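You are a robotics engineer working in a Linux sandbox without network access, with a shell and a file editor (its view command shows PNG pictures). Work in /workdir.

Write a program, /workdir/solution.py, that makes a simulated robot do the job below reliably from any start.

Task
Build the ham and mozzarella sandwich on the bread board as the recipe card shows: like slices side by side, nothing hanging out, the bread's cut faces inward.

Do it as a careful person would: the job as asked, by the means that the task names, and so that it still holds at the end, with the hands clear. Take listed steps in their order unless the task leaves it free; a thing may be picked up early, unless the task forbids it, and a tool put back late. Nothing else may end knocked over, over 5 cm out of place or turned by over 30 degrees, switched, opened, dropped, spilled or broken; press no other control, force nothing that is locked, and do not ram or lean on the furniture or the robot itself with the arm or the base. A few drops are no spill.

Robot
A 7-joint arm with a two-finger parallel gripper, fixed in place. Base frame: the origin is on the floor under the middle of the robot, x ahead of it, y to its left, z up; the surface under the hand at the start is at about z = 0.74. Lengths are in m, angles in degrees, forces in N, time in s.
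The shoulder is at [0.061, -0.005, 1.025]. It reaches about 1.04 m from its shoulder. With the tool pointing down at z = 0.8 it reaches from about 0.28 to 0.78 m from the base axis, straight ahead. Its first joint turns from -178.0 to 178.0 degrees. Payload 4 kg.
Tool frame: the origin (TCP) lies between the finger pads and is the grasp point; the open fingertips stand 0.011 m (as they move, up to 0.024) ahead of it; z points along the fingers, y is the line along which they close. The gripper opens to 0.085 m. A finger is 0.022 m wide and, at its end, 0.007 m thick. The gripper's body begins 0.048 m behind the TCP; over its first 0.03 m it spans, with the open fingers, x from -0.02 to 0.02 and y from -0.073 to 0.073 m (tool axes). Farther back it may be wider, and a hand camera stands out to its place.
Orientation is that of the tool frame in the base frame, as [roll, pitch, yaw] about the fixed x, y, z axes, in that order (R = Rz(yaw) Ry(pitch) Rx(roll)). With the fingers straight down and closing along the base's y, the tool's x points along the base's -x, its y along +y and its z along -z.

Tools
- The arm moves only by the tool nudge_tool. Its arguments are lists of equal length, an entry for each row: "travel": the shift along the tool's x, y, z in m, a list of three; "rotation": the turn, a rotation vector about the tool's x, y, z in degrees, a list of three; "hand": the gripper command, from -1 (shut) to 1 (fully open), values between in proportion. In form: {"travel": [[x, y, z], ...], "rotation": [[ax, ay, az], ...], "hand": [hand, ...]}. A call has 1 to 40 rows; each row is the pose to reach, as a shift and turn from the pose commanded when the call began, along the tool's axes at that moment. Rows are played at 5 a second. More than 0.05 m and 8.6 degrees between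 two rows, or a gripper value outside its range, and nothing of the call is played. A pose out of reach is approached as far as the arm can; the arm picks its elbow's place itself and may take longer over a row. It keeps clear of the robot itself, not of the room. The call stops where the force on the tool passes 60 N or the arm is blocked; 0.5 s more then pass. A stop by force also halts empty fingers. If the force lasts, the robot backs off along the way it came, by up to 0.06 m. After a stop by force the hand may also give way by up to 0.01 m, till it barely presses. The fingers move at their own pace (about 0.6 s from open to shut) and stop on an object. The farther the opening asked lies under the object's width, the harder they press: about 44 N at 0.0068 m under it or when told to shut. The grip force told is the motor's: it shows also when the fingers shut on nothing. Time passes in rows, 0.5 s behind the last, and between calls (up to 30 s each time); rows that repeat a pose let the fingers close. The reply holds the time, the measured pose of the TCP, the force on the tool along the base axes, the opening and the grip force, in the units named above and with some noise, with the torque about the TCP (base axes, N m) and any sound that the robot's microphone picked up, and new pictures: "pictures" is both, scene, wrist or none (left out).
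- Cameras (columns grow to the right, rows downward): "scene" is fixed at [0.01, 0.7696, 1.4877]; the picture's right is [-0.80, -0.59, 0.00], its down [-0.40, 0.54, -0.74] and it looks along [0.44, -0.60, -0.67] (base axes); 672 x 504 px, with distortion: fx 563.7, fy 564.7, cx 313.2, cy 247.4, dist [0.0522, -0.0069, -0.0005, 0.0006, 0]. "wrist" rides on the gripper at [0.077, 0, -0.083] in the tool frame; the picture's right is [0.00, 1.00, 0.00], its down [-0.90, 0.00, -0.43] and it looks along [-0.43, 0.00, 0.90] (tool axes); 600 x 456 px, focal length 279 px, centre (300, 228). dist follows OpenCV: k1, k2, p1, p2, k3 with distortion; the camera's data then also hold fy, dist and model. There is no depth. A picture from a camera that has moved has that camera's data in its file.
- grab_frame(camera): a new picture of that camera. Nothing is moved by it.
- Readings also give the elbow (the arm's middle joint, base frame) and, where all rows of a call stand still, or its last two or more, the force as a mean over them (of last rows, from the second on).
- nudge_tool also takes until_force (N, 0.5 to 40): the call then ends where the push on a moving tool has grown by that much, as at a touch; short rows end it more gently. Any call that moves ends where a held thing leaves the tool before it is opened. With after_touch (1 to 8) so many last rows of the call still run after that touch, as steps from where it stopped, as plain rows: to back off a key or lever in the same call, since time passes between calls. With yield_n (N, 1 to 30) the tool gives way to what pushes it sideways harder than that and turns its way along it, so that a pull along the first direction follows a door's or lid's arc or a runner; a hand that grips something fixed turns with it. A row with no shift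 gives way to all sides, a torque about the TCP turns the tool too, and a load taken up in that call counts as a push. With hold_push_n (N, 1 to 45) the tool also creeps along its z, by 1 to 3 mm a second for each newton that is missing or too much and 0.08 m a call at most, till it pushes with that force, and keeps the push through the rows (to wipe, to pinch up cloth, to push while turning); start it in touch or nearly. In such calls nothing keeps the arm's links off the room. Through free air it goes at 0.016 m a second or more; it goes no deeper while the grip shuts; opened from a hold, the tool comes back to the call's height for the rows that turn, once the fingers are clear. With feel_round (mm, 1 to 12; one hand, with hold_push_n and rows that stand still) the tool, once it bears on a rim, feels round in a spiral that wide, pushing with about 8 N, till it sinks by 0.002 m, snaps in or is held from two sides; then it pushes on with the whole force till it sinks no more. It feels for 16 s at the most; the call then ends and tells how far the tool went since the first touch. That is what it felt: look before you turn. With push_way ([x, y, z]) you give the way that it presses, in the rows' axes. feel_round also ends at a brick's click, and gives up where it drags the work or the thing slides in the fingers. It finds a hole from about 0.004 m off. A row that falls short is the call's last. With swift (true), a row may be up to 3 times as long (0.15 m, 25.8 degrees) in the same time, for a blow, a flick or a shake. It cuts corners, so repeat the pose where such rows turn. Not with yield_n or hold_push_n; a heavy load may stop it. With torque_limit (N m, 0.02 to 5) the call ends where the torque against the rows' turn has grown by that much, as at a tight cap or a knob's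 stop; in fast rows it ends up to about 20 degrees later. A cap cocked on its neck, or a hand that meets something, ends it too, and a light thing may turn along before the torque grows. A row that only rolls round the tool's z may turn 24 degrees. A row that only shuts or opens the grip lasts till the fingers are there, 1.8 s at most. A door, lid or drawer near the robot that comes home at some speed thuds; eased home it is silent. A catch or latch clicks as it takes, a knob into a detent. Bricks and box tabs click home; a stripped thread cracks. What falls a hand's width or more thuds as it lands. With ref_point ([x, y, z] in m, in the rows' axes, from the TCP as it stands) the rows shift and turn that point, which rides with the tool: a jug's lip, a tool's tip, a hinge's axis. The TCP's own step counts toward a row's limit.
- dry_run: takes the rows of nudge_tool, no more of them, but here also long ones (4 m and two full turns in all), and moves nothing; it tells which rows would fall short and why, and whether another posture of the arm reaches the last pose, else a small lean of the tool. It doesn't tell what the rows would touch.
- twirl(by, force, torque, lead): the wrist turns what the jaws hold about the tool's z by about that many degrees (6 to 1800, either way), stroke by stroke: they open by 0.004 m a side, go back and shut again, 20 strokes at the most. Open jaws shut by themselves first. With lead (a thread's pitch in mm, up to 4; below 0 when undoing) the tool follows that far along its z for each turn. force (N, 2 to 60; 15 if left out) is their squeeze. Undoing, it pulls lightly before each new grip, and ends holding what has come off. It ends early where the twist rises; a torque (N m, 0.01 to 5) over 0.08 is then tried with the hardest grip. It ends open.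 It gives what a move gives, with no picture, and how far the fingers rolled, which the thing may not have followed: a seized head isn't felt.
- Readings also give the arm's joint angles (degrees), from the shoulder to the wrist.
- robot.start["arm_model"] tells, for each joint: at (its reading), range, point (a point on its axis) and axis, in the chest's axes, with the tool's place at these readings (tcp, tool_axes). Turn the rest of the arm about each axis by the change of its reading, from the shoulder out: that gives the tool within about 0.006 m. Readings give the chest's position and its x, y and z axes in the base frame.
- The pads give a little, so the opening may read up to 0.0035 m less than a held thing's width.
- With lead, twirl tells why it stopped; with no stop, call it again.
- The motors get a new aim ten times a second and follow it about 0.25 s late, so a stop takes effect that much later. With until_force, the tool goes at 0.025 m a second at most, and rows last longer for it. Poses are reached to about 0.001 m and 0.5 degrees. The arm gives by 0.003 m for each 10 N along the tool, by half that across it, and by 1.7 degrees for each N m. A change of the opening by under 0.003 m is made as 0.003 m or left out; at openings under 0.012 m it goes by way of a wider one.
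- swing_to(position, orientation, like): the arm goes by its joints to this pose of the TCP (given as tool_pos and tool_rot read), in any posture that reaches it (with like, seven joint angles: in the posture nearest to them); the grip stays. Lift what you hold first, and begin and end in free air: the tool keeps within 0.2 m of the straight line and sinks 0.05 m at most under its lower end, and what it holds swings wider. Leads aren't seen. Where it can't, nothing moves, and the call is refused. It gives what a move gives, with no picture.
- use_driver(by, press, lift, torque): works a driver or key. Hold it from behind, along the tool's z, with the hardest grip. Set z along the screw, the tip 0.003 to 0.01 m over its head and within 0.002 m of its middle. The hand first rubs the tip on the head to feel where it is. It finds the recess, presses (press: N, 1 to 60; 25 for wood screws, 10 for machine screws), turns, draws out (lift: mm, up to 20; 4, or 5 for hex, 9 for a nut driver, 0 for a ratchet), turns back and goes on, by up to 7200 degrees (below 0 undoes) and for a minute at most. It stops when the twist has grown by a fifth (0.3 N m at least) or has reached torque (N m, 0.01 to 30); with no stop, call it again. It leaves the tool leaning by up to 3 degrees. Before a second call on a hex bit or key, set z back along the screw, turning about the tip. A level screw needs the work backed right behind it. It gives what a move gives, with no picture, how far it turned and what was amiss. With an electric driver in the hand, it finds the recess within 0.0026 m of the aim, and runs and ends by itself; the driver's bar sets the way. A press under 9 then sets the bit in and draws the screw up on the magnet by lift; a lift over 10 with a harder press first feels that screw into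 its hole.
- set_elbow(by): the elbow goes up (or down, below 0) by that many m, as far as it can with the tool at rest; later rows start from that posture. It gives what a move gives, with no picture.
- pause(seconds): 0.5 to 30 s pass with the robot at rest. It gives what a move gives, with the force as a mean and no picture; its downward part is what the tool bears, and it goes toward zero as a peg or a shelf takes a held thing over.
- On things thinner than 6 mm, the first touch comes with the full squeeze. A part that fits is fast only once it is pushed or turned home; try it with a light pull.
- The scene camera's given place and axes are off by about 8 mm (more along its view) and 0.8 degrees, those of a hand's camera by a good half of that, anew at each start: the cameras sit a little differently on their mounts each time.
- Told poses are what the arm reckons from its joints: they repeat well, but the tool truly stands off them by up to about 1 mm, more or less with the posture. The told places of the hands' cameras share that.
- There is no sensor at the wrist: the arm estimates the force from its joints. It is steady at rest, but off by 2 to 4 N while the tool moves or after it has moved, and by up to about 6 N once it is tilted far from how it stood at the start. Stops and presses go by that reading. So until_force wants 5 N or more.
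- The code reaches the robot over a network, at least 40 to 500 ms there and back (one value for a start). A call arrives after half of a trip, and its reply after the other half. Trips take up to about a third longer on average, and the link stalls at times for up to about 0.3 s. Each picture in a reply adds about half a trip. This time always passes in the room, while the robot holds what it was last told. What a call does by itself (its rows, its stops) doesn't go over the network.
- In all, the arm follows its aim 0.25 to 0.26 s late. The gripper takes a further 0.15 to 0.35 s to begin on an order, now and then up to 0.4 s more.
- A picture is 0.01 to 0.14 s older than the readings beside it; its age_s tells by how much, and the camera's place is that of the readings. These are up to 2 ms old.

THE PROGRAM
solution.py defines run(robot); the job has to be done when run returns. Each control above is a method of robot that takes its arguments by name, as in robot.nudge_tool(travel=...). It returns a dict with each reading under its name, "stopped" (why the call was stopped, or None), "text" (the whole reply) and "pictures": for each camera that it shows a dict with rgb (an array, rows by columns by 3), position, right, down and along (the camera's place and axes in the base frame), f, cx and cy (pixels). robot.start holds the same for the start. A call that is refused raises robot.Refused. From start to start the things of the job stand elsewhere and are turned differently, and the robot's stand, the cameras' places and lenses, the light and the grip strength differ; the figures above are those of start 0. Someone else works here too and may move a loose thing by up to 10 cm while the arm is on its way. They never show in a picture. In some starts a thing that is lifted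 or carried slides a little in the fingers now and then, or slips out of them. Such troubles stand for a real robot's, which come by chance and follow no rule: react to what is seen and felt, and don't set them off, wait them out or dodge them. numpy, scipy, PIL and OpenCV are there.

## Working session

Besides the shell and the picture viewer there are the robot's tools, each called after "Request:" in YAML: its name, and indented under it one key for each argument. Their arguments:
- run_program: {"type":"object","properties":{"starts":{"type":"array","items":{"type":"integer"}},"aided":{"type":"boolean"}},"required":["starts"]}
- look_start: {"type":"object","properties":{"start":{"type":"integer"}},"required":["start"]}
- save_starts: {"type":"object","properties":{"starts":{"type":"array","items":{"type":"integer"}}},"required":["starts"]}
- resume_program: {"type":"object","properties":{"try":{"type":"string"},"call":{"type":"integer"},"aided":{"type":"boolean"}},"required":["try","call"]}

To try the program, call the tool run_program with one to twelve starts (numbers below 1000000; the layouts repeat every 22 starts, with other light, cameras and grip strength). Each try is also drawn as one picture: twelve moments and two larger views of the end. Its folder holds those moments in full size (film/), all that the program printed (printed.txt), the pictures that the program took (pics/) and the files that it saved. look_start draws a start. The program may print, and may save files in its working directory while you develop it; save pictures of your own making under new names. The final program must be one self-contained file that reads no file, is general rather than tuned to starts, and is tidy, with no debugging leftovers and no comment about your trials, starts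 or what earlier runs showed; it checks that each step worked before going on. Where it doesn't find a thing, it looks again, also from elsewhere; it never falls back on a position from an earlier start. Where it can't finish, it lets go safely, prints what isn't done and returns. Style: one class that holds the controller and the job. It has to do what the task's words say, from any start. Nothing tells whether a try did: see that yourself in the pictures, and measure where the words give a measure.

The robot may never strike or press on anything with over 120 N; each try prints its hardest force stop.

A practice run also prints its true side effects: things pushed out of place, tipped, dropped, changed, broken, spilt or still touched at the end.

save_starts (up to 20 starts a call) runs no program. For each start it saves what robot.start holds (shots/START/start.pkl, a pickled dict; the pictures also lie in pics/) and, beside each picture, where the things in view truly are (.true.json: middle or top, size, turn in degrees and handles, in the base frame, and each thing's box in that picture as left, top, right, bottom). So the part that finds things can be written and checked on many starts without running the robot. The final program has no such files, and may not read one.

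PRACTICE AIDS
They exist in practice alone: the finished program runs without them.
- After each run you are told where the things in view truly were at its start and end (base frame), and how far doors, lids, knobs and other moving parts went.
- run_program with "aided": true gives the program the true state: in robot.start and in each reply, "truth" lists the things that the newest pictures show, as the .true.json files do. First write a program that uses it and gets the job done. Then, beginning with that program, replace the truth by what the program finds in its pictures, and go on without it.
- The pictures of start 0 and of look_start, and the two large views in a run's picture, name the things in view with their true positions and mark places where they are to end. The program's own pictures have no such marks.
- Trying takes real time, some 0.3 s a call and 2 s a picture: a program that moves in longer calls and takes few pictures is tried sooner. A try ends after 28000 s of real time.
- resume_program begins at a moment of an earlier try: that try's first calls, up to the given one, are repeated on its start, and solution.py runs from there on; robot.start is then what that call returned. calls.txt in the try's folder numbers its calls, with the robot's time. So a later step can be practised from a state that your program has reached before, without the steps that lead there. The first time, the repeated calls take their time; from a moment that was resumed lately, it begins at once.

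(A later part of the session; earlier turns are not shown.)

```bash
cd /workdir; cat res.sh; cat sh.sh; ./res.sh 054 2>&1 | tail -60
```

```text
#!/bin/sh
# res.sh RUN : results of the drops
for d in /workdir/runs/$1_start*; do echo "${d##*start}: $(grep RESULT $d/dev.txt | sed 's/ *\([0-9]*\)\.[0-9] RESULT/\1/; s/ slice//; s/roll //; s/held //; s/laid //; s/ edge / e/; s/ turn / a/; s/ tries / n/; s/ took / t/' | tr '\n' ';')"; done
#!/bin/sh
# sh.sh DIR t0 t1 : compact story
awk -v a=$2 -v b=$3 '$1>=a && $1<=b' /workdir/runs/$1/dev.txt | grep -v "    > \|  pic \|choose_grip\|squeeze\|stands True\|STOP hand\|STOP descend" | sed 's/, pic)//; s/ slice//g; s/ w 0\.[0-9]* g .*F [-0-9.]*$//; s/drag > .*/drag/; s/lower_around (<G.*/lowered/; s/\([^0-9]\)0\.\([0-9]\)/\1.\2/g; s/  */ /g; s/locate (<[a-z ]*/L/; s/ yaw [-0-9]* z/ z/; s/ base / b/; s/ w \.[0-9]* g [0-9.]* z [0-9.]*//' | cut -c1-100 | tr '\n' ';'; echo; echo
0: 132 bottom e36 a1 n2 t31;190 courgette e28 a1 n3 t28;236 courgette e-37 a1 n2 t38;292 tomato e-29 a1 n2 t31;386 tomato e24 a-3 n3 t60;444 mozzarella e-10 a1 n2 t33;513 mozzarella e34 a-6 n2 t36;642 top e-7 a1 n4 t70;667 top e13 a1 n2 t16;782 top e6 a1 n5 t107;
1: 148 bottom e56 a6 n3 t45;255 courgette e-11 a0 n2 t26;1591 FAILED courgette e-27 a0 n17 t1326;
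12: 145 bottom e-9 a0 n2 t34;273 courgette e18 a-0 n5 t88;392 courgette e6 a-0 n5 t109;589 tomato e22 a-0 n5 t161;669 tomato e-34 a-0 n2 t42;742 mozzarella e-40 a-0 n2 t40;810 mozzarella e27 a-0 n2 t39;958 top e84 a11 n5 t114;1032 top e-29 a-0 n4 t65;1124 top e-9 a-0 n4 t82;
136: 148 bottom e8 a0 n3 t46;244 courgette e26 a6 n4 t48;289 courgette e-16 a-0 n2 t37;388 tomato e18 a-0 n4 t72;459 tomato e22 a-0 n2 t38;522 mozzarella e36 a-0 n2 t35;585 mozzarella e14 a-0 n2 t36;712 FAILED top e13 a-0 n1 t82;
17: 171 bottom e-7 a0 n4 t74;230 courgette e99 a14 n2 t24;481 courgette e4 a-0 n13 t242;571 tomato e74 a-0 n3 t62;654 tomato e29 a-0 n2 t40;720 mozzarella e39 a-0 n2 t37;788 mozzarella e102 a-1 n2 t33;860 top e10 a-0 n2 t21;912 top e-6 a-0 n3 t42;979 top e27 a-0 n3 t59;
20: 151 bottom e93 a7 n2 t35;264 courgette e19 a-0 n4 t71;337 courgette e-27 a-0 n3 t63;409 tomato e69 a-1 n2 t40;487 tomato e-1 a-0 n2 t39;561 mozzarella e69 a-0 n2 t41;638 mozzarella e-3 a-0 n2 t43;754 top e-7 a-0 n4 t62;803 top e22 a-0 n3 t39;933 top e-29 a-0 n5 t120;
5: 131 bottom e10 a0 n3 t36;218 courgette e63 a1 n3 t37;344 courgette e0 a1 n6 t118;414 tomato e25 a-4 n2 t40;484 tomato e-18 a1 n2 t36;561 mozzarella e5 a1 n3 t52;628 mozzarella e28 a-2 n2 t40;728 top e-1 a1 n3 t39;761 top e91 a5 n2 t24;871 top e20 a1 n4 t102;
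7: 154 bottom e71 a-2 n2 t39;219 courgette e-2 a-3 n2 t27;329 courgette e53 a-3 n6 t100;418 tomato e84 a-42 n2 t57;532 tomato e-1 a-3 n3 t80;608 mozzarella e-11 a-3 n2 t42;694 mozzarella e3 a-3 n2 t46;796 top e4 a-3 n3 t45;836 top e91 a-4 n3 t30;890 top e96 a-5 n2 t43;
```

```bash
cd /workdir; sed -n 1,330p src/sol.py
```

```text
"""Builds the ham and mozzarella sandwich of the recipe card on the bread board.

The hand camera finds every piece by its colour and outline. Each piece is gripped lightly, carried low, set on its
seat and then looked at again; what does not lie on its seat is fetched and laid anew. A heading is the direction of
the tool's x over the table, and a tilt leans the fingers that way to reach farther.
"""
import math
from collections import Counter, namedtuple
from itertools import product

import cv2
import numpy as np
from scipy.optimize import least_squares
from scipy.spatial.transform import Rotation

BOARD, BOTTOM, COURGETTE, TOMATO = 'bread board', 'roll bottom', 'courgette slice', 'tomato slice'
MOZZARELLA, HAM, ROCKET, TOP = 'mozzarella slice', 'ham slice', 'rocket leaf', 'roll top'

# The recipe card from the board up: each piece and how far along the roll it lies from the middle.
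RECIPE = ((BOTTOM, 0), (COURGETTE, 0), (TOMATO, 0.029), (TOMATO, 0.029), (MOZZARELLA, 0.029), (MOZZARELLA, 0.029),
          (HAM, 0.028), (HAM, 0.028), (ROCKET, 0.030), (ROCKET, 0.030), (TOP, 0))

# An outline is a superellipse, given at some (height, size) slices; the contrast is the colour step across it.
Look = namedtuple('Look', 'length width power slices hue saturation value contrast rough')
LOOKS = {
    BOARD: Look(0.280, 0.180, 24, ((0, 1), (0.016, 1)), (22, 42), (0.25, 0.62), 0.3, (1, 0, -1), 0.003),
    BOTTOM: Look(0.136, 0.0573, 2.7, ((0.018, 1),), (35, 62), (0.09, 0.32), 0.3, (-0.4, 0, 1), 0.0015),
    COURGETTE: Look(0.1222, 0.0463, 2.75, ((0.007, 1),), (45, 68), (0.26, 0.65), 0.25, (0.6, 0.4, 0), 0.0015),
    TOMATO: Look(0.0492, 0.0492, 2, ((0, 1), (0.008, 1)), (-35, 23), (0.15, 1), 0.25, (1, -1, 0), 0.0015),
    MOZZARELLA: Look(0.0515, 0.0515, 2, ((0.001, 1), (0.008, 1)), (-60, 300), (0, 0.14), 0.38, (0.2, 0.2, 0.5), 0.003),
    HAM: Look(0.0725, 0.0623, 6, ((0.0015, 1),), (-25, 14), (0.15, 0.66), 0.3, (0.7, -1.2, 0.5), 0.003),
    ROCKET: Look(0.0682, 0.0368, 2.1, ((0.0015, 1),), (76, 140), (0.15, 0.95), 0.08, (-0.6, 1.1, -0.5), 0.003),
    TOP: Look(0.145, 0.061, 2.8, ((0.003, 1), (0.011, 0.97), (0.017, 0.86), (0.022, 0.6)), (20, 43), (0.3, 0.85),
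              0.2, (0.6, 0, -1.2), 0.002),
}

# The openings around and on a piece, by how much a grip is tightened, the fingertips' height over its underside, the
# most tilt it can be carried with, and how far off its seat (m, degrees) it may lie.
Handling = namedtuple('Handling', 'height wide narrow notch tips tilt off askew')
HANDLING = {
    BOTTOM: Handling(0.018, 0.072, 0.053, 0.001, 0.0075, 20, 0.030, 20),
    COURGETTE: Handling(0.007, 0.062, 0.0469, 0.0003, 0.001, 28, 0.005, 5),
    TOMATO: Handling(0.008, 0.066, 0.047, 0.001, 0.001, 20, 0.005, 90),
    MOZZARELLA: Handling(0.0085, 0.066, 0.0482, 0.001, 0.001, 20, 0.005, 90),
    HAM: Handling(0.002, 0.028, 0, 0, 0, 0, 0.014, 90),
    ROCKET: Handling(0.003, 0.028, 0, 0, 0, 0, 0.018, 90),
    TOP: Handling(0.025, 0.074, 0.052, 0.001, 0.0015, 0, 0.005, 5),
}

# How far in from its end a floppy piece is pinched, and from what height that end is let go so that it drags nothing.
Sheet = namedtuple('Sheet', 'pinch drop')
SHEETS = {HAM: Sheet(0.010, 0.014), ROCKET: Sheet(0.0118, 0.009)}

Picture = namedtuple('Picture', 'rgb hsv glare edges free position axes focal centre')
Sighting = namedtuple('Sighting', 'name xy yaw base narrowed fit', defaults=(1, 0))
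Grip = namedtuple('Grip', 'xy heading tilt side')

SHOULDER = np.array([0.06, 0, 1.025])
WRIST, REACH, WRIST_TURN = 0.3095, 0.716, 150
OPEN, FINGER, FINGER_THICKNESS = 0.085, 0.011, 0.007
TABLE, PLATTER_FLOOR, BOARD_HEIGHT = 0.74, 0.004, 0.016
# How far a pinched sheet hangs down, and how far a leaf may stand out over the roll's edge.
FLAP, OVERHANG = 0.056, 0.006
TRIES = 16


class SandwichMaker:
    def __init__(self, robot):
        self.robot = robot
        self.reply = robot.start
        self.opening = OPEN
        self.white = None
        self.mount = np.zeros(6)
        self.table = TABLE
        self.board = None
        self.roll = None
        self.spots = {name: [] for name in LOOKS}
        self.laid = []
        self.tries = Counter()
        self.layings = Counter()
        self.failed = []
        self.reviewed = False
        self.holding = None

    # Geometry

    @staticmethod
    def way(angle):
        return np.array([math.cos(math.radians(angle)), math.sin(math.radians(angle))])

    @staticmethod
    def bearing(vector):
        return math.degrees(math.atan2(vector[1], vector[0]))

    @staticmethod
    def nearest(angle, other, period=180):
        """The angle's equivalent that is nearest to the other angle."""
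        return other + (angle - other + period / 2) % period - period / 2

    @staticmethod
    def attitude(heading, tilt):
        return Rotation.from_euler('ZXY', [heading, 180, tilt], degrees=True)

    @staticmethod
    def tip(opening):
        """How far the fingertips stand ahead of the TCP."""
        return math.sqrt(0.0575 ** 2 - (opening / 2 - 0.0057) ** 2) - 0.0335

    @staticmethod
    def outline(look, count=72):
        """Evenly spaced points round a piece, in its own frame, and their outward normals."""
        angle = np.linspace(0, 2 * math.pi, 721)
        rays = np.c_[np.cos(angle), np.sin(angle)]
        half = np.array([look.length, look.width]) / 2
        dense = rays / (np.abs(rays / half) ** look.power).sum(1, keepdims=True) ** (1 / look.power)
        arc = np.r_[0, np.cumsum(np.linalg.norm(np.diff(dense, axis=0), axis=1))]
        points = dense[np.searchsorted(arc, np.linspace(0, arc[-1], count, endpoint=False))]
        normals = np.sign(points) * np.abs(points / half) ** (look.power - 1) / half
        return points, normals / np.linalg.norm(normals, axis=1, keepdims=True)

    def azimuth(self, point):
        return self.bearing(point[:2] - SHOULDER[:2])

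    def put(self, points, xy, yaw):
        """Points of a frame at xy, turned by yaw, in the base frame."""
        c, s = self.way(yaw)
        return points @ np.array([[c, s], [-s, c]]) + xy

    def local(self, points, thing):
        return self.put(points - thing.xy, 0, -thing.yaw)

    def covers(self, thing, points, margin=0.0):
        look = LOOKS[thing.name]
        return (np.abs(self.local(points, thing)) < np.array([look.length, look.width]) / 2 + margin).all(-1)

    def over(self, grip, z, opening):
        """The TCP that has the fingertips over the grip's place, with their lowest corner at z."""
        tips = np.r_[grip.xy, z + FINGER * math.sin(math.radians(grip.tilt))]
        return tips - self.attitude(grip.heading, grip.tilt).apply([0, 0, self.tip(opening)])

    def overreach(self, tcp, rotation):
        """How much too far out from the shoulder a pose lies."""
        wrist = tcp - rotation.apply([0, 0, WRIST]) - SHOULDER
        return np.linalg.norm(wrist[:2]) - math.sqrt(REACH ** 2 - wrist[2] ** 2)

    def stance(self, grip, z, most):
        """The grip with the least tilt, up to the most, that reaches down to z; None if there is none."""
        for tilt in range(grip.tilt, most + 1, 2):
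            grip = grip._replace(tilt=tilt)
            if self.overreach(self.over(grip, z, 0), self.attitude(grip.heading, tilt)) < 0:
                return grip
        return None

    # Moving

    def pose(self):
        return np.array(self.reply['tool_pos']), Rotation.from_euler('xyz', self.reply['tool_rot'], degrees=True)

    def play(self, rows, **options):
        """Plays rows of (TCP, rotation, opening); tells whether they ran to their end."""
        tcp, rotation = self.pose()
        back = rotation.inv()
        self.reply = self.robot.nudge_tool(
            travel=[back.apply(row[0] - tcp).tolist() for row in rows],
            rotation=[(back * row[1]).as_rotvec(degrees=True).tolist() for row in rows],
            hand=[2 * row[2] / OPEN - 1 for row in rows], **options)
        self.opening = rows[-1][2]
        stopped = self.reply['stopped']
        if stopped and not options and 'left the tool' not in stopped:
            raise RuntimeError(f'the arm was {stopped}')
        return not stopped

    def path(self, goal, heading, tilt, step):
        """Rows from here to a pose that stay within reach and keep the wrist off its end stop."""
        start, rotation = self.pose()
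        ahead = rotation.apply([1, 0, 0])
        first = np.r_[start, self.nearest(self.bearing(ahead), self.azimuth(start), 360),
                      math.degrees(math.asin(ahead[2]))]
        change = np.r_[goal, self.nearest(heading, self.azimuth(goal), 360), tilt] - first
        count = math.ceil(max(np.linalg.norm(change[:3]) / step, np.linalg.norm(change[3:]) / 7.5, 1))
        rows = []
        for pose in first + np.outer(np.arange(1, count + 1) / count, change):
            tcp, rotation = pose[:3], self.attitude(*pose[3:])
            inward = SHOULDER - tcp + rotation.apply([0, 0, WRIST])
            tcp[:2] += self.way(self.bearing(inward)) * max(self.overreach(tcp, rotation) - 0.013, 0)
            rows.append((tcp, rotation, self.opening))
        return rows

    def move(self, grip, z, step=0.035, within=0.004):
        """Brings the fingertips over the grip's place at height z, or as near as the arm reaches."""
        goal = self.over(grip, z, self.opening)
        for _ in range(8):
            rows = self.path(goal, grip.heading, grip.tilt, step)
            whole = self.play((rows + rows[-1:])[:24])
            tcp, rotation = self.pose()
            miss = np.abs(tcp - rows[-1][0]).max()
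            if whole and miss < within and (rotation.inv() * rows[-1][1]).magnitude() < 0.02:
                return
            within += 0.0003
        raise RuntimeError('the arm does not get where it is sent')

    def rise(self, by, step=0.015):
        tcp, rotation = self.pose()
        count = math.ceil(abs(by) / step)
        self.play([(tcp + [0, 0, by * min(row + 1, count) / count], rotation, self.opening)
                   for row in range(count + 1)])

    def hand(self, opening):
        for _ in range(3):
            if self.play([(*self.pose(), opening)] * 4) and abs(self.reply['gripper_width'] - opening) < 0.005:
                return

    def squeeze(self):
        """Waits until the jaws, which may swing on a soft piece, are at rest; returns their mean force."""
        readings = []
        for _ in range(12):
            readings = readings[-2:] + [(self.reply['gripper_width'], self.reply['grasp_force'])]
            if len(readings) == 3 and np.ptp(readings, 0)[0] < 0.0009:
                break
            self.reply = self.robot.pause(seconds=0.5)
        return np.mean(readings, 0)[1]

    def descend(self, grip, z):
        """Lowers the fingertips gently to z; returns how far short of it they met something."""
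        goal, unloaded = self.over(grip, z, self.opening), self.reply['force'][2]
        for _ in range(3):
            rows = self.path(goal, grip.heading, grip.tilt, 0.005)
            # The force estimate may also jump in free air; a real touch still pushes once the arm has stopped.
            if self.play(rows + rows[-1:], until_force=7) or self.reply['force'][2] > unloaded + 3.5:
                break
        return self.pose()[0][2] - goal[2]

    def touch(self, grip, z):
        """Rests the fingertips on a surface that is expected at z; returns its height."""
        short = self.descend(grip, z + 0.003)
        if short > 0.002:
            return z + 0.003 + short
        self.move(grip, z + 0.003, within=0.0007)
        for depth in z - np.arange(0.0018, 0.03, 0.0016):
            goal = self.over(grip, depth, self.opening)
            self.play([(goal, self.attitude(grip.heading, grip.tilt), self.opening)] * 2)
            short = self.pose()[0][2] - goal[2]
            if short > 0.0008:
                self.rise(short)
                return depth + short
        raise RuntimeError('the fingers find no surface under them')

    # Seeing

    def snap(self):
        frame = self.robot.grab_frame(camera='wrist')['pictures']['wrist']
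        return self.develop(frame, *self.pose(), self.reply['gripper_width'])

    def develop(self, frame, tcp, rotation, opening):
        """Balances a frame's colours on the steel table, marks its edges and masks the gripper."""
        rgb = frame['rgb'].astype(np.float32) / 255
        if self.white is None:
            low, high = rgb.min(2), rgb.max(2)
            steel = rgb[(low > 0.35) & (high < 0.96) & (high < 1.3 * low)]
            self.white = np.median(steel / steel[:, 1:2], 0)
        rgb = rgb / self.white
        soft = cv2.GaussianBlur(rgb, (0, 0), 0.9)
        hsv = cv2.cvtColor(soft, cv2.COLOR_RGB2HSV)
        hsv[..., 0] = (hsv[..., 0] + 60) % 360 - 60
        slope = np.hypot(cv2.Sobel(soft, -1, 1, 0), cv2.Sobel(soft, -1, 0, 1)).max(2) / 8 / (hsv[..., 2] + 0.15)
        picture = Picture(cv2.GaussianBlur(rgb, (0, 0), 0.6), hsv, np.median(frame['rgb'], 2) > 240,
                          np.clip((slope - 0.02) / 0.04, 0, 1), np.ones_like(slope), np.array(frame['position']),
                          np.array([frame['right'], frame['down'], frame['along']]), frame['f'],
                          np.array([frame['cx'], frame['cy']]))
        pad, tip = opening / 2, self.tip(opening)
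        finger = [(0.012, pad - 0.0005, tip + 0.001), (0.012, pad + 0.009, tip + 0.001),
                  (0.014, pad + 0.016, tip - 0.012), (0.014, pad - 0.0005, tip - 0.04), (0.016, pad + 0.02, tip - 0.04)]
        knuckle = [(0.02, pad + 0.022, tip - 0.036), (0.02, pad, tip - 0.038), (0.02, 0.075, -0.055),
                   (0.02, 0.005, -0.055)]
        palm = [(0.04, 0.04, -0.06), (0.04, 0, -0.06)]
        for part in map(np.array, (finger, knuckle, palm)):
            for side in (-1, 1):
                corners = np.vstack([part * [1, side, 1], part * [-1, side, 1]])
                pixels = self.project(picture, tcp + rotation.apply(corners))
                cv2.fillConvexPoly(picture.free, cv2.convexHull(np.int32(pixels)), 0)
        return picture

    def camera(self, picture, mount=None):
        """The camera's place and axes, corrected for how it sits on its mount."""
        mount = self.mount if mount is None else mount
        return picture.position + mount[:3] @ picture.axes, Rotation.from_rotvec(mount[3:]).as_matrix() @ picture.axes

    def project(self, picture, points, mount=None):
        position, axes = self.camera(picture, mount)
        local = (points - position) @ axes.T
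        return local[..., :2] / np.maximum(local[..., 2:], 1e-3) * picture.focal + picture.centre

    def sample(self, picture, layer, xy, z):
        """A layer of the picture where it shows these points; zero outside of the picture."""
        points = np.dstack([xy.reshape(len(xy), -1, 2), np.broadcast_to(z, xy.shape[:-1]).reshape(len(xy), -1)])
        pixels = np.float32(np.clip(self.project(picture, points), -9, 9999))
        return cv2.remap(layer, pixels, None, cv2.INTER_LINEAR).reshape(xy.shape[:-1] + layer.shape[2:])

    @staticmethod
    def coloured(picture, look):
        """Where a picture has a thing's colour; a pale thing may also be washed out by glare."""
        low, high = (look.hue[0], look.saturation[0], look.value), (look.hue[1], look.saturation[1], 9)
        return ((cv2.inRange(picture.hsv, low, high) > 0) | picture.glare & (look.saturation[0] < 0.1)) * picture.free

    def share(self, picture, name, xy, z):
        """The part of these points, as far as they are in view, that has the colour of the named thing."""
        colour = self.sample(picture, self.coloured(picture, LOOKS[name]), xy, z)
        return colour.sum() / max(self.sample(picture, picture.free, xy, z).sum(), 1)

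    def trace(self, picture, guess, span=0.006):
        """Fits a thing's outline to the picture's edges near a guess; None where the thing is not there."""
        look, xy, yaw, scale = LOOKS[guess.name], guess.xy, guess.yaw, 1.0
        eye = self.camera(picture)[0]
        shape, outward = self.outline(look._replace(width=look.width * guess.narrowed))
        heights, sizes = np.array(look.slices).T + [[guess.base], [0]]
        each = np.arange(len(shape))
        stiffness = np.diag([1e-3, 1e-3, 1e-4 if look.length > look.width else 1, 1e-4])
        for reach in (span, span, 0.6 * span, look.rough + 0.001):
            normals = self.put(outward, 0, yaw)
            rings = np.array([self.put(shape * size * scale, xy, yaw) for size in sizes])
            rim = (((rings - eye[:2]) * normals).sum(2) / (eye[2] - heights)[:, None]).argmax(0)
            points, steps = rings[rim, each], np.linspace(-1, 1, 41) * (reach + 0.001)
            probes = [points[:, None] + normals[:, None] * (steps[:, None] + side) for side in (-0.0007, 0.0007)]
            inner, outer = (self.sample(picture, picture.rgb, probe, heights[rim, None]) for probe in probes)
            free = np.all([self.sample(picture, picture.free, probe, heights[rim, None]) > 0.99 for probe in probes], 0)
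            change = (inner - outer) / (inner.max(2, keepdims=True) + 0.15)
            edge = free * (np.maximum(change @ look.contrast, 0) + 0.15 * np.linalg.norm(change, axis=2))
            best = (edge * (1 - 0.6 * (steps / steps[-1]) ** 2)).argmax(1)
            strength, apart = edge[each, best], np.abs(steps - steps[best, None])
            peak = np.maximum(edge - 0.6 * strength[:, None], 0) * (apart < 0.0013) + 1e-9 * (apart == 0)
```

```bash
cd /workdir; sed -n 330,660p src/sol.py
```

```text
            peak = np.maximum(edge - 0.6 * strength[:, None], 0) * (apart < 0.0013) + 1e-9 * (apart == 0)
            offset = (peak * steps).sum(1) / peak.sum(1)
            seen = free[:, 14:27].all(1)
            weight = clear = seen * np.clip(strength / 0.08, 0, 1)
            arm = points - xy
            lever = np.c_[normals, arm[:, 0] * normals[:, 1] - arm[:, 1] * normals[:, 0], (arm * normals).sum(1)]
            for _ in range(6):
                step = np.linalg.solve(lever.T * weight @ lever + stiffness, lever.T * weight @ offset)
                miss = offset - lever @ step
                weight = clear / (1 + (2 * miss / look.rough) ** 2)
            xy, yaw, scale = xy + step[:2], yaw + math.degrees(step[2]), scale * (1 + step[3])
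        fit = (clear * (np.abs(miss) < look.rough)).sum() / max(seen.sum(), 1)
        inside = self.put(np.vstack([shape * size for size in (0.3, 0.6, 0.85)]), xy, yaw)
        colour = self.share(picture, guess.name, inside, heights[-1])
        if fit < 0.55 or seen.mean() < 0.4 or abs(scale - 1) > 0.14 or colour < 0.4:
            return None
        return guess._replace(xy=xy, yaw=yaw, fit=fit * min(seen.mean() / 0.75, 1))

    def guesses(self, picture, name, centre, radius, base, cell):
        """The poses near the centre, on a grid of that cell size, at which the colours best match the named thing."""
        look = LOOKS[name]
        margin = int((look.length / 2 + 0.008) / cell) + 1
        count = int(radius / cell) + margin
        grid = np.dstack(np.meshgrid(*(middle + np.arange(-count, count + 1) * cell for middle in centre)))
        coloured = self.coloured(picture, look)
        *layers, edges = (self.sample(picture, layer, grid, base + look.slices[len(look.slices) // 2][0])
                          for layer in (coloured, picture.free, coloured * picture.hsv[..., 1], picture.edges))
        yaws = range(0, 180, 10 if look.length > look.width else 180)
        shape, outward = self.outline(look)
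        scores = []
        for yaw in yaws:
            body, ring = np.zeros((2, 2 * margin + 1, 2 * margin + 1), np.float32)
            for mask, points in ((body, shape), (ring, shape + outward * 0.007)):
                cv2.fillConvexPoly(mask, np.int32(np.round(self.put(points, 0, yaw) / cell + margin)), 1)
            (inside, seen, depth), (around, seen_around, depth_around) = (
                [cv2.matchTemplate(layer, mask / mask.sum(), cv2.TM_CCORR) for layer in layers]
                for mask in (body, ring - body))
            # The same colour round about counts against a match, unless it is paler there, like wood under crust.
            deeper = np.clip(depth / np.maximum(inside, 0.01) - depth_around / np.maximum(around, 0.01), 0, 0.15)
            scores.append(inside / np.maximum(seen, 0.7) - (0.7 - 4.5 * deeper) * around / np.maximum(seen_around, 0.3))
            if name == MOZZARELLA:
                # On the steel it stands out by its rim alone.
                rim = body - cv2.erode(body, None)
                scores[-1] += 1.5 * inside * cv2.matchTemplate(cv2.dilate(edges, None), rim / rim.sum(), cv2.TM_CCORR)
        score, turn = np.max(scores, 0), np.argmax(scores, 0)
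        for _ in range(8):
            row, column = np.unravel_index(score.argmax(), score.shape)
            if score[row, column] < 0.4:
                return
            yield Sighting(name, grid[row + margin, column + margin], yaws[turn[row, column]], base)
            cv2.circle(score, (int(column), int(row)), int(0.7 * look.width / cell), 0, -1)

    def search(self, picture, name, centre, radius, base):
        """The things of that name that lie at height base within a radius of the centre, the clearest first."""
        width = LOOKS[name].width
        cell, found = width / 22 + 0.0005, []
        for guess in self.guesses(picture, name, centre, radius, base, cell):
            # A long piece that has slipped and leans on board or stack looks narrower.
            leaning = name in (BOTTOM, COURGETTE, TOP) and self.board and self.covers(self.board, guess.xy, 0.04)
            for narrowed in (1, 0.87, 0.75) if leaning and not self.on_stack(guess.xy) else (1,):
                sighting = self.trace(picture, guess._replace(narrowed=narrowed), 0.003 + 1.5 * cell)
                if sighting and sighting.fit > (0.8 if name == MOZZARELLA else 0.68):
                    found.append(sighting)
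                    break
        found.sort(key=lambda sighting: -sighting.fit)
        return [sighting for rank, sighting in enumerate(found)
                if all(np.linalg.norm(sighting.xy - clearer.xy) > 0.6 * width for clearer in found[:rank])]

    def clutter(self, picture, piece):
        """A layer that marks the rims and things around a piece, and in part what is hidden."""
        look = LOOKS[piece.name]
        shape, outward = self.outline(look)
        margin = 0.008 if piece.name in (BOTTOM, COURGETTE) else 0.004
        border = self.put(shape + outward * margin, piece.xy, piece.yaw)
        hull = np.vstack([np.c_[border, np.full(len(border), piece.base + z)] for z in (0, look.slices[-1][0])])
        layer = np.where(picture.free > 0, picture.edges, np.float32(0.1))
        return cv2.fillConvexPoly(layer, cv2.convexHull(np.int32(self.project(picture, hull))), 0)

    # Finding things

    def level(self):
        """The height at which the next piece of the recipe is to lie."""
        below = {piece.name for piece in self.laid} - {name for name, _ in RECIPE[len(self.laid):]}
        return self.table + BOARD_HEIGHT + sum(HANDLING[name].height for name in below)

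    def on_stack(self, xy):
        return bool(self.laid) and self.covers(self.roll, xy, 0.003)

    def support(self, xy):
        """The height at which a loose piece would lie at that place."""
        if self.on_stack(xy):
            return self.level()
        return self.table + (BOARD_HEIGHT if self.board and self.covers(self.board, xy) else PLATTER_FLOOR)

    def scan(self, picture, name, centre, radius):
        """The things of that name near a place that are not yet part of the sandwich."""
        if name == BOARD:
            return self.search(picture, name, centre, radius, self.table)
        bases = {self.table + PLATTER_FLOOR, self.table + BOARD_HEIGHT, self.level()}
        return [piece for base in bases for piece in self.search(picture, name, centre, radius, base)
                if abs(self.support(piece.xy) - base) < 0.001
                and all(other.name != name or np.linalg.norm(other.xy - piece.xy) > 0.02 for other in self.laid)]

    def view(self, spot, height, turn=0, tilt=0):
        """A picture of a spot with the fingertips that high over the table."""
        heading = self.azimuth(spot) + turn
        grip = Grip(spot - 0.025 * self.way(heading), heading, tilt, 0)
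        z = max(self.table + height, self.level() + 0.075 if self.laid and self.near_stack(spot) else 0)
        if self.opening < OPEN:
            self.hand(OPEN)
        self.move(grip if tilt else self.stance(grip, z, 26) or grip._replace(tilt=26), z)
        return self.snap()

    def survey(self, wanted, turn=90):
        """Sweeps the table for the wanted things; keeps the places that more than one view agrees on."""
        seen = {name: [] for name in wanted}
        azimuths = np.arange(-39, 60, 13)
        for azimuth in azimuths if self.azimuth(self.pose()[0]) < 10 else azimuths[::-1]:
            spot = SHOULDER[:2] + (0.56 if turn else 0.5) * self.way(azimuth)
            picture = self.view(spot, 0.28, turn, 25)
            for name in wanted:
                for thing in self.scan(picture, name, spot, 0.36):
                    same = [group for group in seen[name] if np.linalg.norm(group[0].xy - thing.xy) < 0.03]
                    if same:
                        same[0].append(thing)
                    else:
                        seen[name].append([thing])
        for name in wanted:
            groups = sorted(seen[name], key=lambda group: -sum(thing.fit for thing in group))
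            self.spots[name] += [np.mean([thing.xy for thing in group], 0) for group in groups if len(group) > 1]

    def locate(self, name):
        """Finds a thing where it was last seen, or else anywhere; returns it and the picture that shows it."""
        spots = self.spots[name]
        views = ((0.26, 0, 25), (0.26, 90, 25)) if name == BOARD else ((0.09, 0), (0.15, 70))
        for turn in (None, 90, 0, -90):
            if turn is not None:
                self.survey([name], turn)
            while spots:
                for view in views:
                    picture = self.view(spots[0], *view)
                    found = self.scan(picture, name, spots[0], 0.13)
                    clear = any(thing.fit > 0.8 and self.on_stack(thing.xy) for thing in found)
                    if name in SHEETS and self.on_stack(spots[0]) and not clear and self.lies_rumpled(picture):
                        return self.seat(), picture
                    if found:
                        thing = min(found, key=lambda thing: np.linalg.norm(thing.xy - spots[0]))
                        spots[0] = thing.xy
                        return thing, picture
                spots.pop(0)
        raise RuntimeError(f'no {name} is to be found')

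    def calibrate(self):
        """Learns how the hand camera sits on its mount, from views of the small slices from all sides."""
        marks = [(name, xy) for name in (TOMATO, MOZZARELLA, HAM, ROCKET) for xy in self.spots[name][:2]]
        middle, base = np.median([xy for _, xy in marks], 0), self.table + PLATTER_FLOOR
        seen = []
        for view in ((0.28, 90, 25), (0.18, 100), (0.18, 10), (0.18, -80), (0.12, -20)):
            picture = self.view(middle, *view)
            for index, (name, xy) in enumerate(marks):
                for piece in self.search(picture, name, xy, 0.02, base)[:1]:
                    z = base + np.mean(LOOKS[name].slices, 0)[0]
                    seen.append((picture, index, z, self.project(picture, np.r_[piece.xy, z])))

        def misses(values):
            places = values[6:].reshape(-1, 2)
            return np.concatenate([self.project(picture, np.r_[places[index], z], values[:6]) - pixel
                                   for picture, index, z, pixel in seen] + [values[:6] / 0.025])

        start = np.r_[self.mount, np.ravel([xy for _, xy in marks])]
        result = least_squares(misses, start, loss='soft_l1', f_scale=0.4, x_scale=0.001)
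        if len(seen) < 12 or np.median(np.abs(result.fun)) > 1:
            return False
        self.mount = result.x[:6]
        return True

    def find_board(self):
        """Finds the board; until the roll lies on it, plans the roll along its middle, within reach."""
        self.board, _ = self.locate(BOARD)
        if not self.laid:
            ends = self.put(np.array([[0.06, 0], [-0.06, 0]]), self.board.xy, self.board.yaw)
            excess = np.clip(np.linalg.norm(ends - SHOULDER[:2], axis=1).max() - 0.7, 0, 0.045)
            xy = self.board.xy - excess * self.way(self.azimuth(self.board.xy))
            self.roll = self.board._replace(name=BOTTOM, xy=xy)

    def prepare(self):
        """Looks over the table, feels its height on the board and calibrates the camera."""
        home = self.attitude(90, 0).as_euler('xyz', degrees=True).tolist()
        self.reply = self.robot.swing_to(position=[0.52, 0, 1.04], orientation=home, like=[0, 25, 0, 85, 0, 70, 90])
        for turn in (90, 0, -90):
            missing = [name for name in LOOKS if not self.spots[name]]
            if missing:
                self.survey(missing, turn)
        missing = [name for name in LOOKS if not self.spots[name]]
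        if missing:
            raise RuntimeError(f'no {" and no ".join(missing)} is to be found')
        self.find_board()
        grip = Grip(self.roll.xy, self.azimuth(self.roll.xy), 0, 0)
        self.move(grip, self.table + BOARD_HEIGHT + 0.03)
        self.table = self.touch(grip, self.table + BOARD_HEIGHT) - BOARD_HEIGHT
        self.rise(0.08, 0.04)
        if not self.calibrate():
            for name in (TOMATO, MOZZARELLA, HAM, ROCKET):
                self.spots[name].clear()
            self.survey([TOMATO, MOZZARELLA, HAM, ROCKET])
            if not self.calibrate():
                raise RuntimeError('the hand camera cannot be calibrated')
        self.find_board()

    # Handling the pieces

    def seat(self):
        """Where the next piece of the recipe is to lie; the second of two like slices goes beside the first."""
        name, offset = RECIPE[len(self.laid)]
        if self.laid and self.laid[-1].name == name and self.local(self.laid[-1].xy, self.roll)[0] > 0:
            offset = -offset
        return Sighting(name, self.roll.xy + offset * self.way(self.roll.yaw), self.roll.yaw, self.level())

    def near_stack(self, xy):
        return np.linalg.norm(xy - self.roll.xy) < 0.17

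    def headroom(self, xy):
        """The height at which a piece or the fingertips pass over everything near that place."""
        return max(self.table + 0.037, self.level() + 0.018 if self.near_stack(xy) else 0)

    def laying_grip(self, grip, seat):
        """The grip as it is when its piece lies on the seat. Like sheets have their pinched end the same way, so
        that the fingers let go of the second one over the smooth end of the first."""
        if seat.name not in SHEETS:
            return grip._replace(xy=seat.xy, heading=self.nearest(seat.yaw, self.azimuth(seat.xy)))
        out = LOOKS[seat.name].length / 2 - SHEETS[seat.name].pinch
        return grip._replace(xy=seat.xy + out * self.way(seat.yaw),
                             heading=self.nearest(seat.yaw + 90 * grip.side, self.azimuth(seat.xy), 360))

    def grips(self, piece):
        """The grips on a piece that the wrist can turn to, both here and at its seat."""
        look, azimuth = LOOKS[piece.name], self.azimuth(piece.xy)
        if piece.name in SHEETS:
            # A pinch on the stack's long side would tip the stack.
            yaw = self.nearest(piece.yaw, self.roll.yaw, 90) if self.on_stack(piece.xy) else piece.yaw
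            out = look.length / 2 - SHEETS[piece.name].pinch
            options = [Grip(piece.xy + side * out * self.way(heading - 90), heading, 0, side)
                       for heading in (yaw + 90, yaw - 90) for side in (1, -1)]
        elif look.length > look.width or self.on_stack(piece.xy):
            yaw = piece.yaw if look.length > look.width else self.roll.yaw
            options = [Grip(piece.xy, yaw + turn, 0, 0) for turn in (0, 180)]
        else:
            options = [Grip(piece.xy, azimuth + turn, 0, 0) for turn in range(-90, 90, 15)]
        return [grip for grip in options
                if all(abs(self.nearest(pose.heading - self.azimuth(pose.xy), 0, 360)) < WRIST_TURN
                       for pose in (grip, self.laying_grip(grip, self.seat())))]

    def footprints(self, grip, handling):
        """Points on the floor that the two fingers sweep as they close."""
        across = np.linspace(handling.narrow / 2, handling.wide / 2 + 0.009, 12)
        points = np.dstack(np.meshgrid(np.linspace(-FINGER - 0.003, FINGER + 0.002, 14), np.r_[across, -across]))
        return self.put(points, grip.xy, grip.heading)

    def walls(self, piece, points):
        """At which of these points the board or the stack stands higher than what the piece lies on."""
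        return (self.covers(self.board, points, 0.002) & (piece.base < self.table + BOARD_HEIGHT - 0.003)
                | self.covers(self.roll, points, 0.012) & (piece.base < self.level() - 0.003))

    def choose_grip(self, piece, picture):
        """The grip with the most room for the fingers and the least tilt; None if it is too far out or hemmed in."""
        handling, clutter = HANDLING[piece.name], self.clutter(picture, piece)

        def cost(grip):
            tried = sum(np.linalg.norm(grip.xy - other.xy) < 0.005
                        and abs(self.nearest(grip.heading - other.heading, 0)) < 20 for other in self.failed)
            return (self.sample(picture, clutter, self.footprints(grip, handling), piece.base).mean() + 0.1 * tried
                    + grip.tilt / 300 + abs(self.nearest(grip.heading - self.azimuth(grip.xy), 0, 360)) / 3000)

        reached = [self.stance(grip, piece.base + handling.tips, handling.tilt) for grip in self.grips(piece)
                   if not self.walls(piece, self.footprints(grip, handling)).any()]
        return min(filter(None, reached), key=cost, default=None)

    def recheck(self, picture, piece, within):
        """By how much a second look corrects a piece's place; None if it has moved. A piece that is rumpled or
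        leans looks different from each side, so less is asked of it with each try."""
        again, tries = self.trace(picture, piece), self.tries[len(self.laid)]
        if again:
            return again.xy - piece.xy if np.linalg.norm(again.xy - piece.xy) < within * tries else None
        return np.zeros(2) if (piece.name in SHEETS or tries > 2) and self.stands(picture, piece) else None

    def lower_around(self, piece, grip):
        """Sets the open fingers down at a piece; returns the grip and the height of what the piece lies on, or
        None if the piece has moved or something is in the way."""
        handling = HANDLING[piece.name]
        hover = max(self.headroom(grip.xy), piece.base + handling.height + 0.008)
        self.opening = handling.wide
        self.move(grip, hover, within=0.001)
        shift = self.recheck(self.snap(), piece, 0.004)
        if shift is None:
            return None
        grip = grip._replace(xy=grip.xy + shift)
        if piece.name == BOTTOM or self.on_stack(piece.xy):
            floor = piece.base + max(self.descend(grip, piece.base + handling.tips + 0.002) - 0.001, 0)
        else:
            floor = self.touch(grip, piece.base)
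        if floor > piece.base + 0.002 + handling.height / 3:
            self.failed.append(grip)
            self.move(grip, hover, step=0.015)
            return None
        return grip, floor

    def close_on(self, piece, grip, floor):
        """Takes hold of the piece between the fingers; tells whether they feel it."""
        if piece.name in SHEETS:
            # One finger presses on the sheet and rucks its end up against the other.
            self.rise(-0.0025)
            self.hand(0)
            return self.feels(piece.name)
        handling = HANDLING[piece.name]
        narrow = handling.narrow - handling.notch * bool(self.failed)
        growth = (self.tip(narrow) - self.tip(handling.wide)) * math.cos(math.radians(grip.tilt))
        self.move(grip, floor + handling.tips + growth, within=0.0007)
        if piece.name == COURGETTE:
            # It dents easily, so the jaws first only centre it.
            self.hand(handling.narrow + 0.001)
        for opening in narrow - handling.notch * np.arange(12):
            # The jaws make no small steps, so a tighter grip starts from a wider opening.
            if self.opening < opening + 0.004:
                self.hand(opening + 0.007)
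            self.hand(opening)
            if self.squeeze() > 0.45:
                return True
        return False

    def feels(self, name):
        if name in SHEETS:
```

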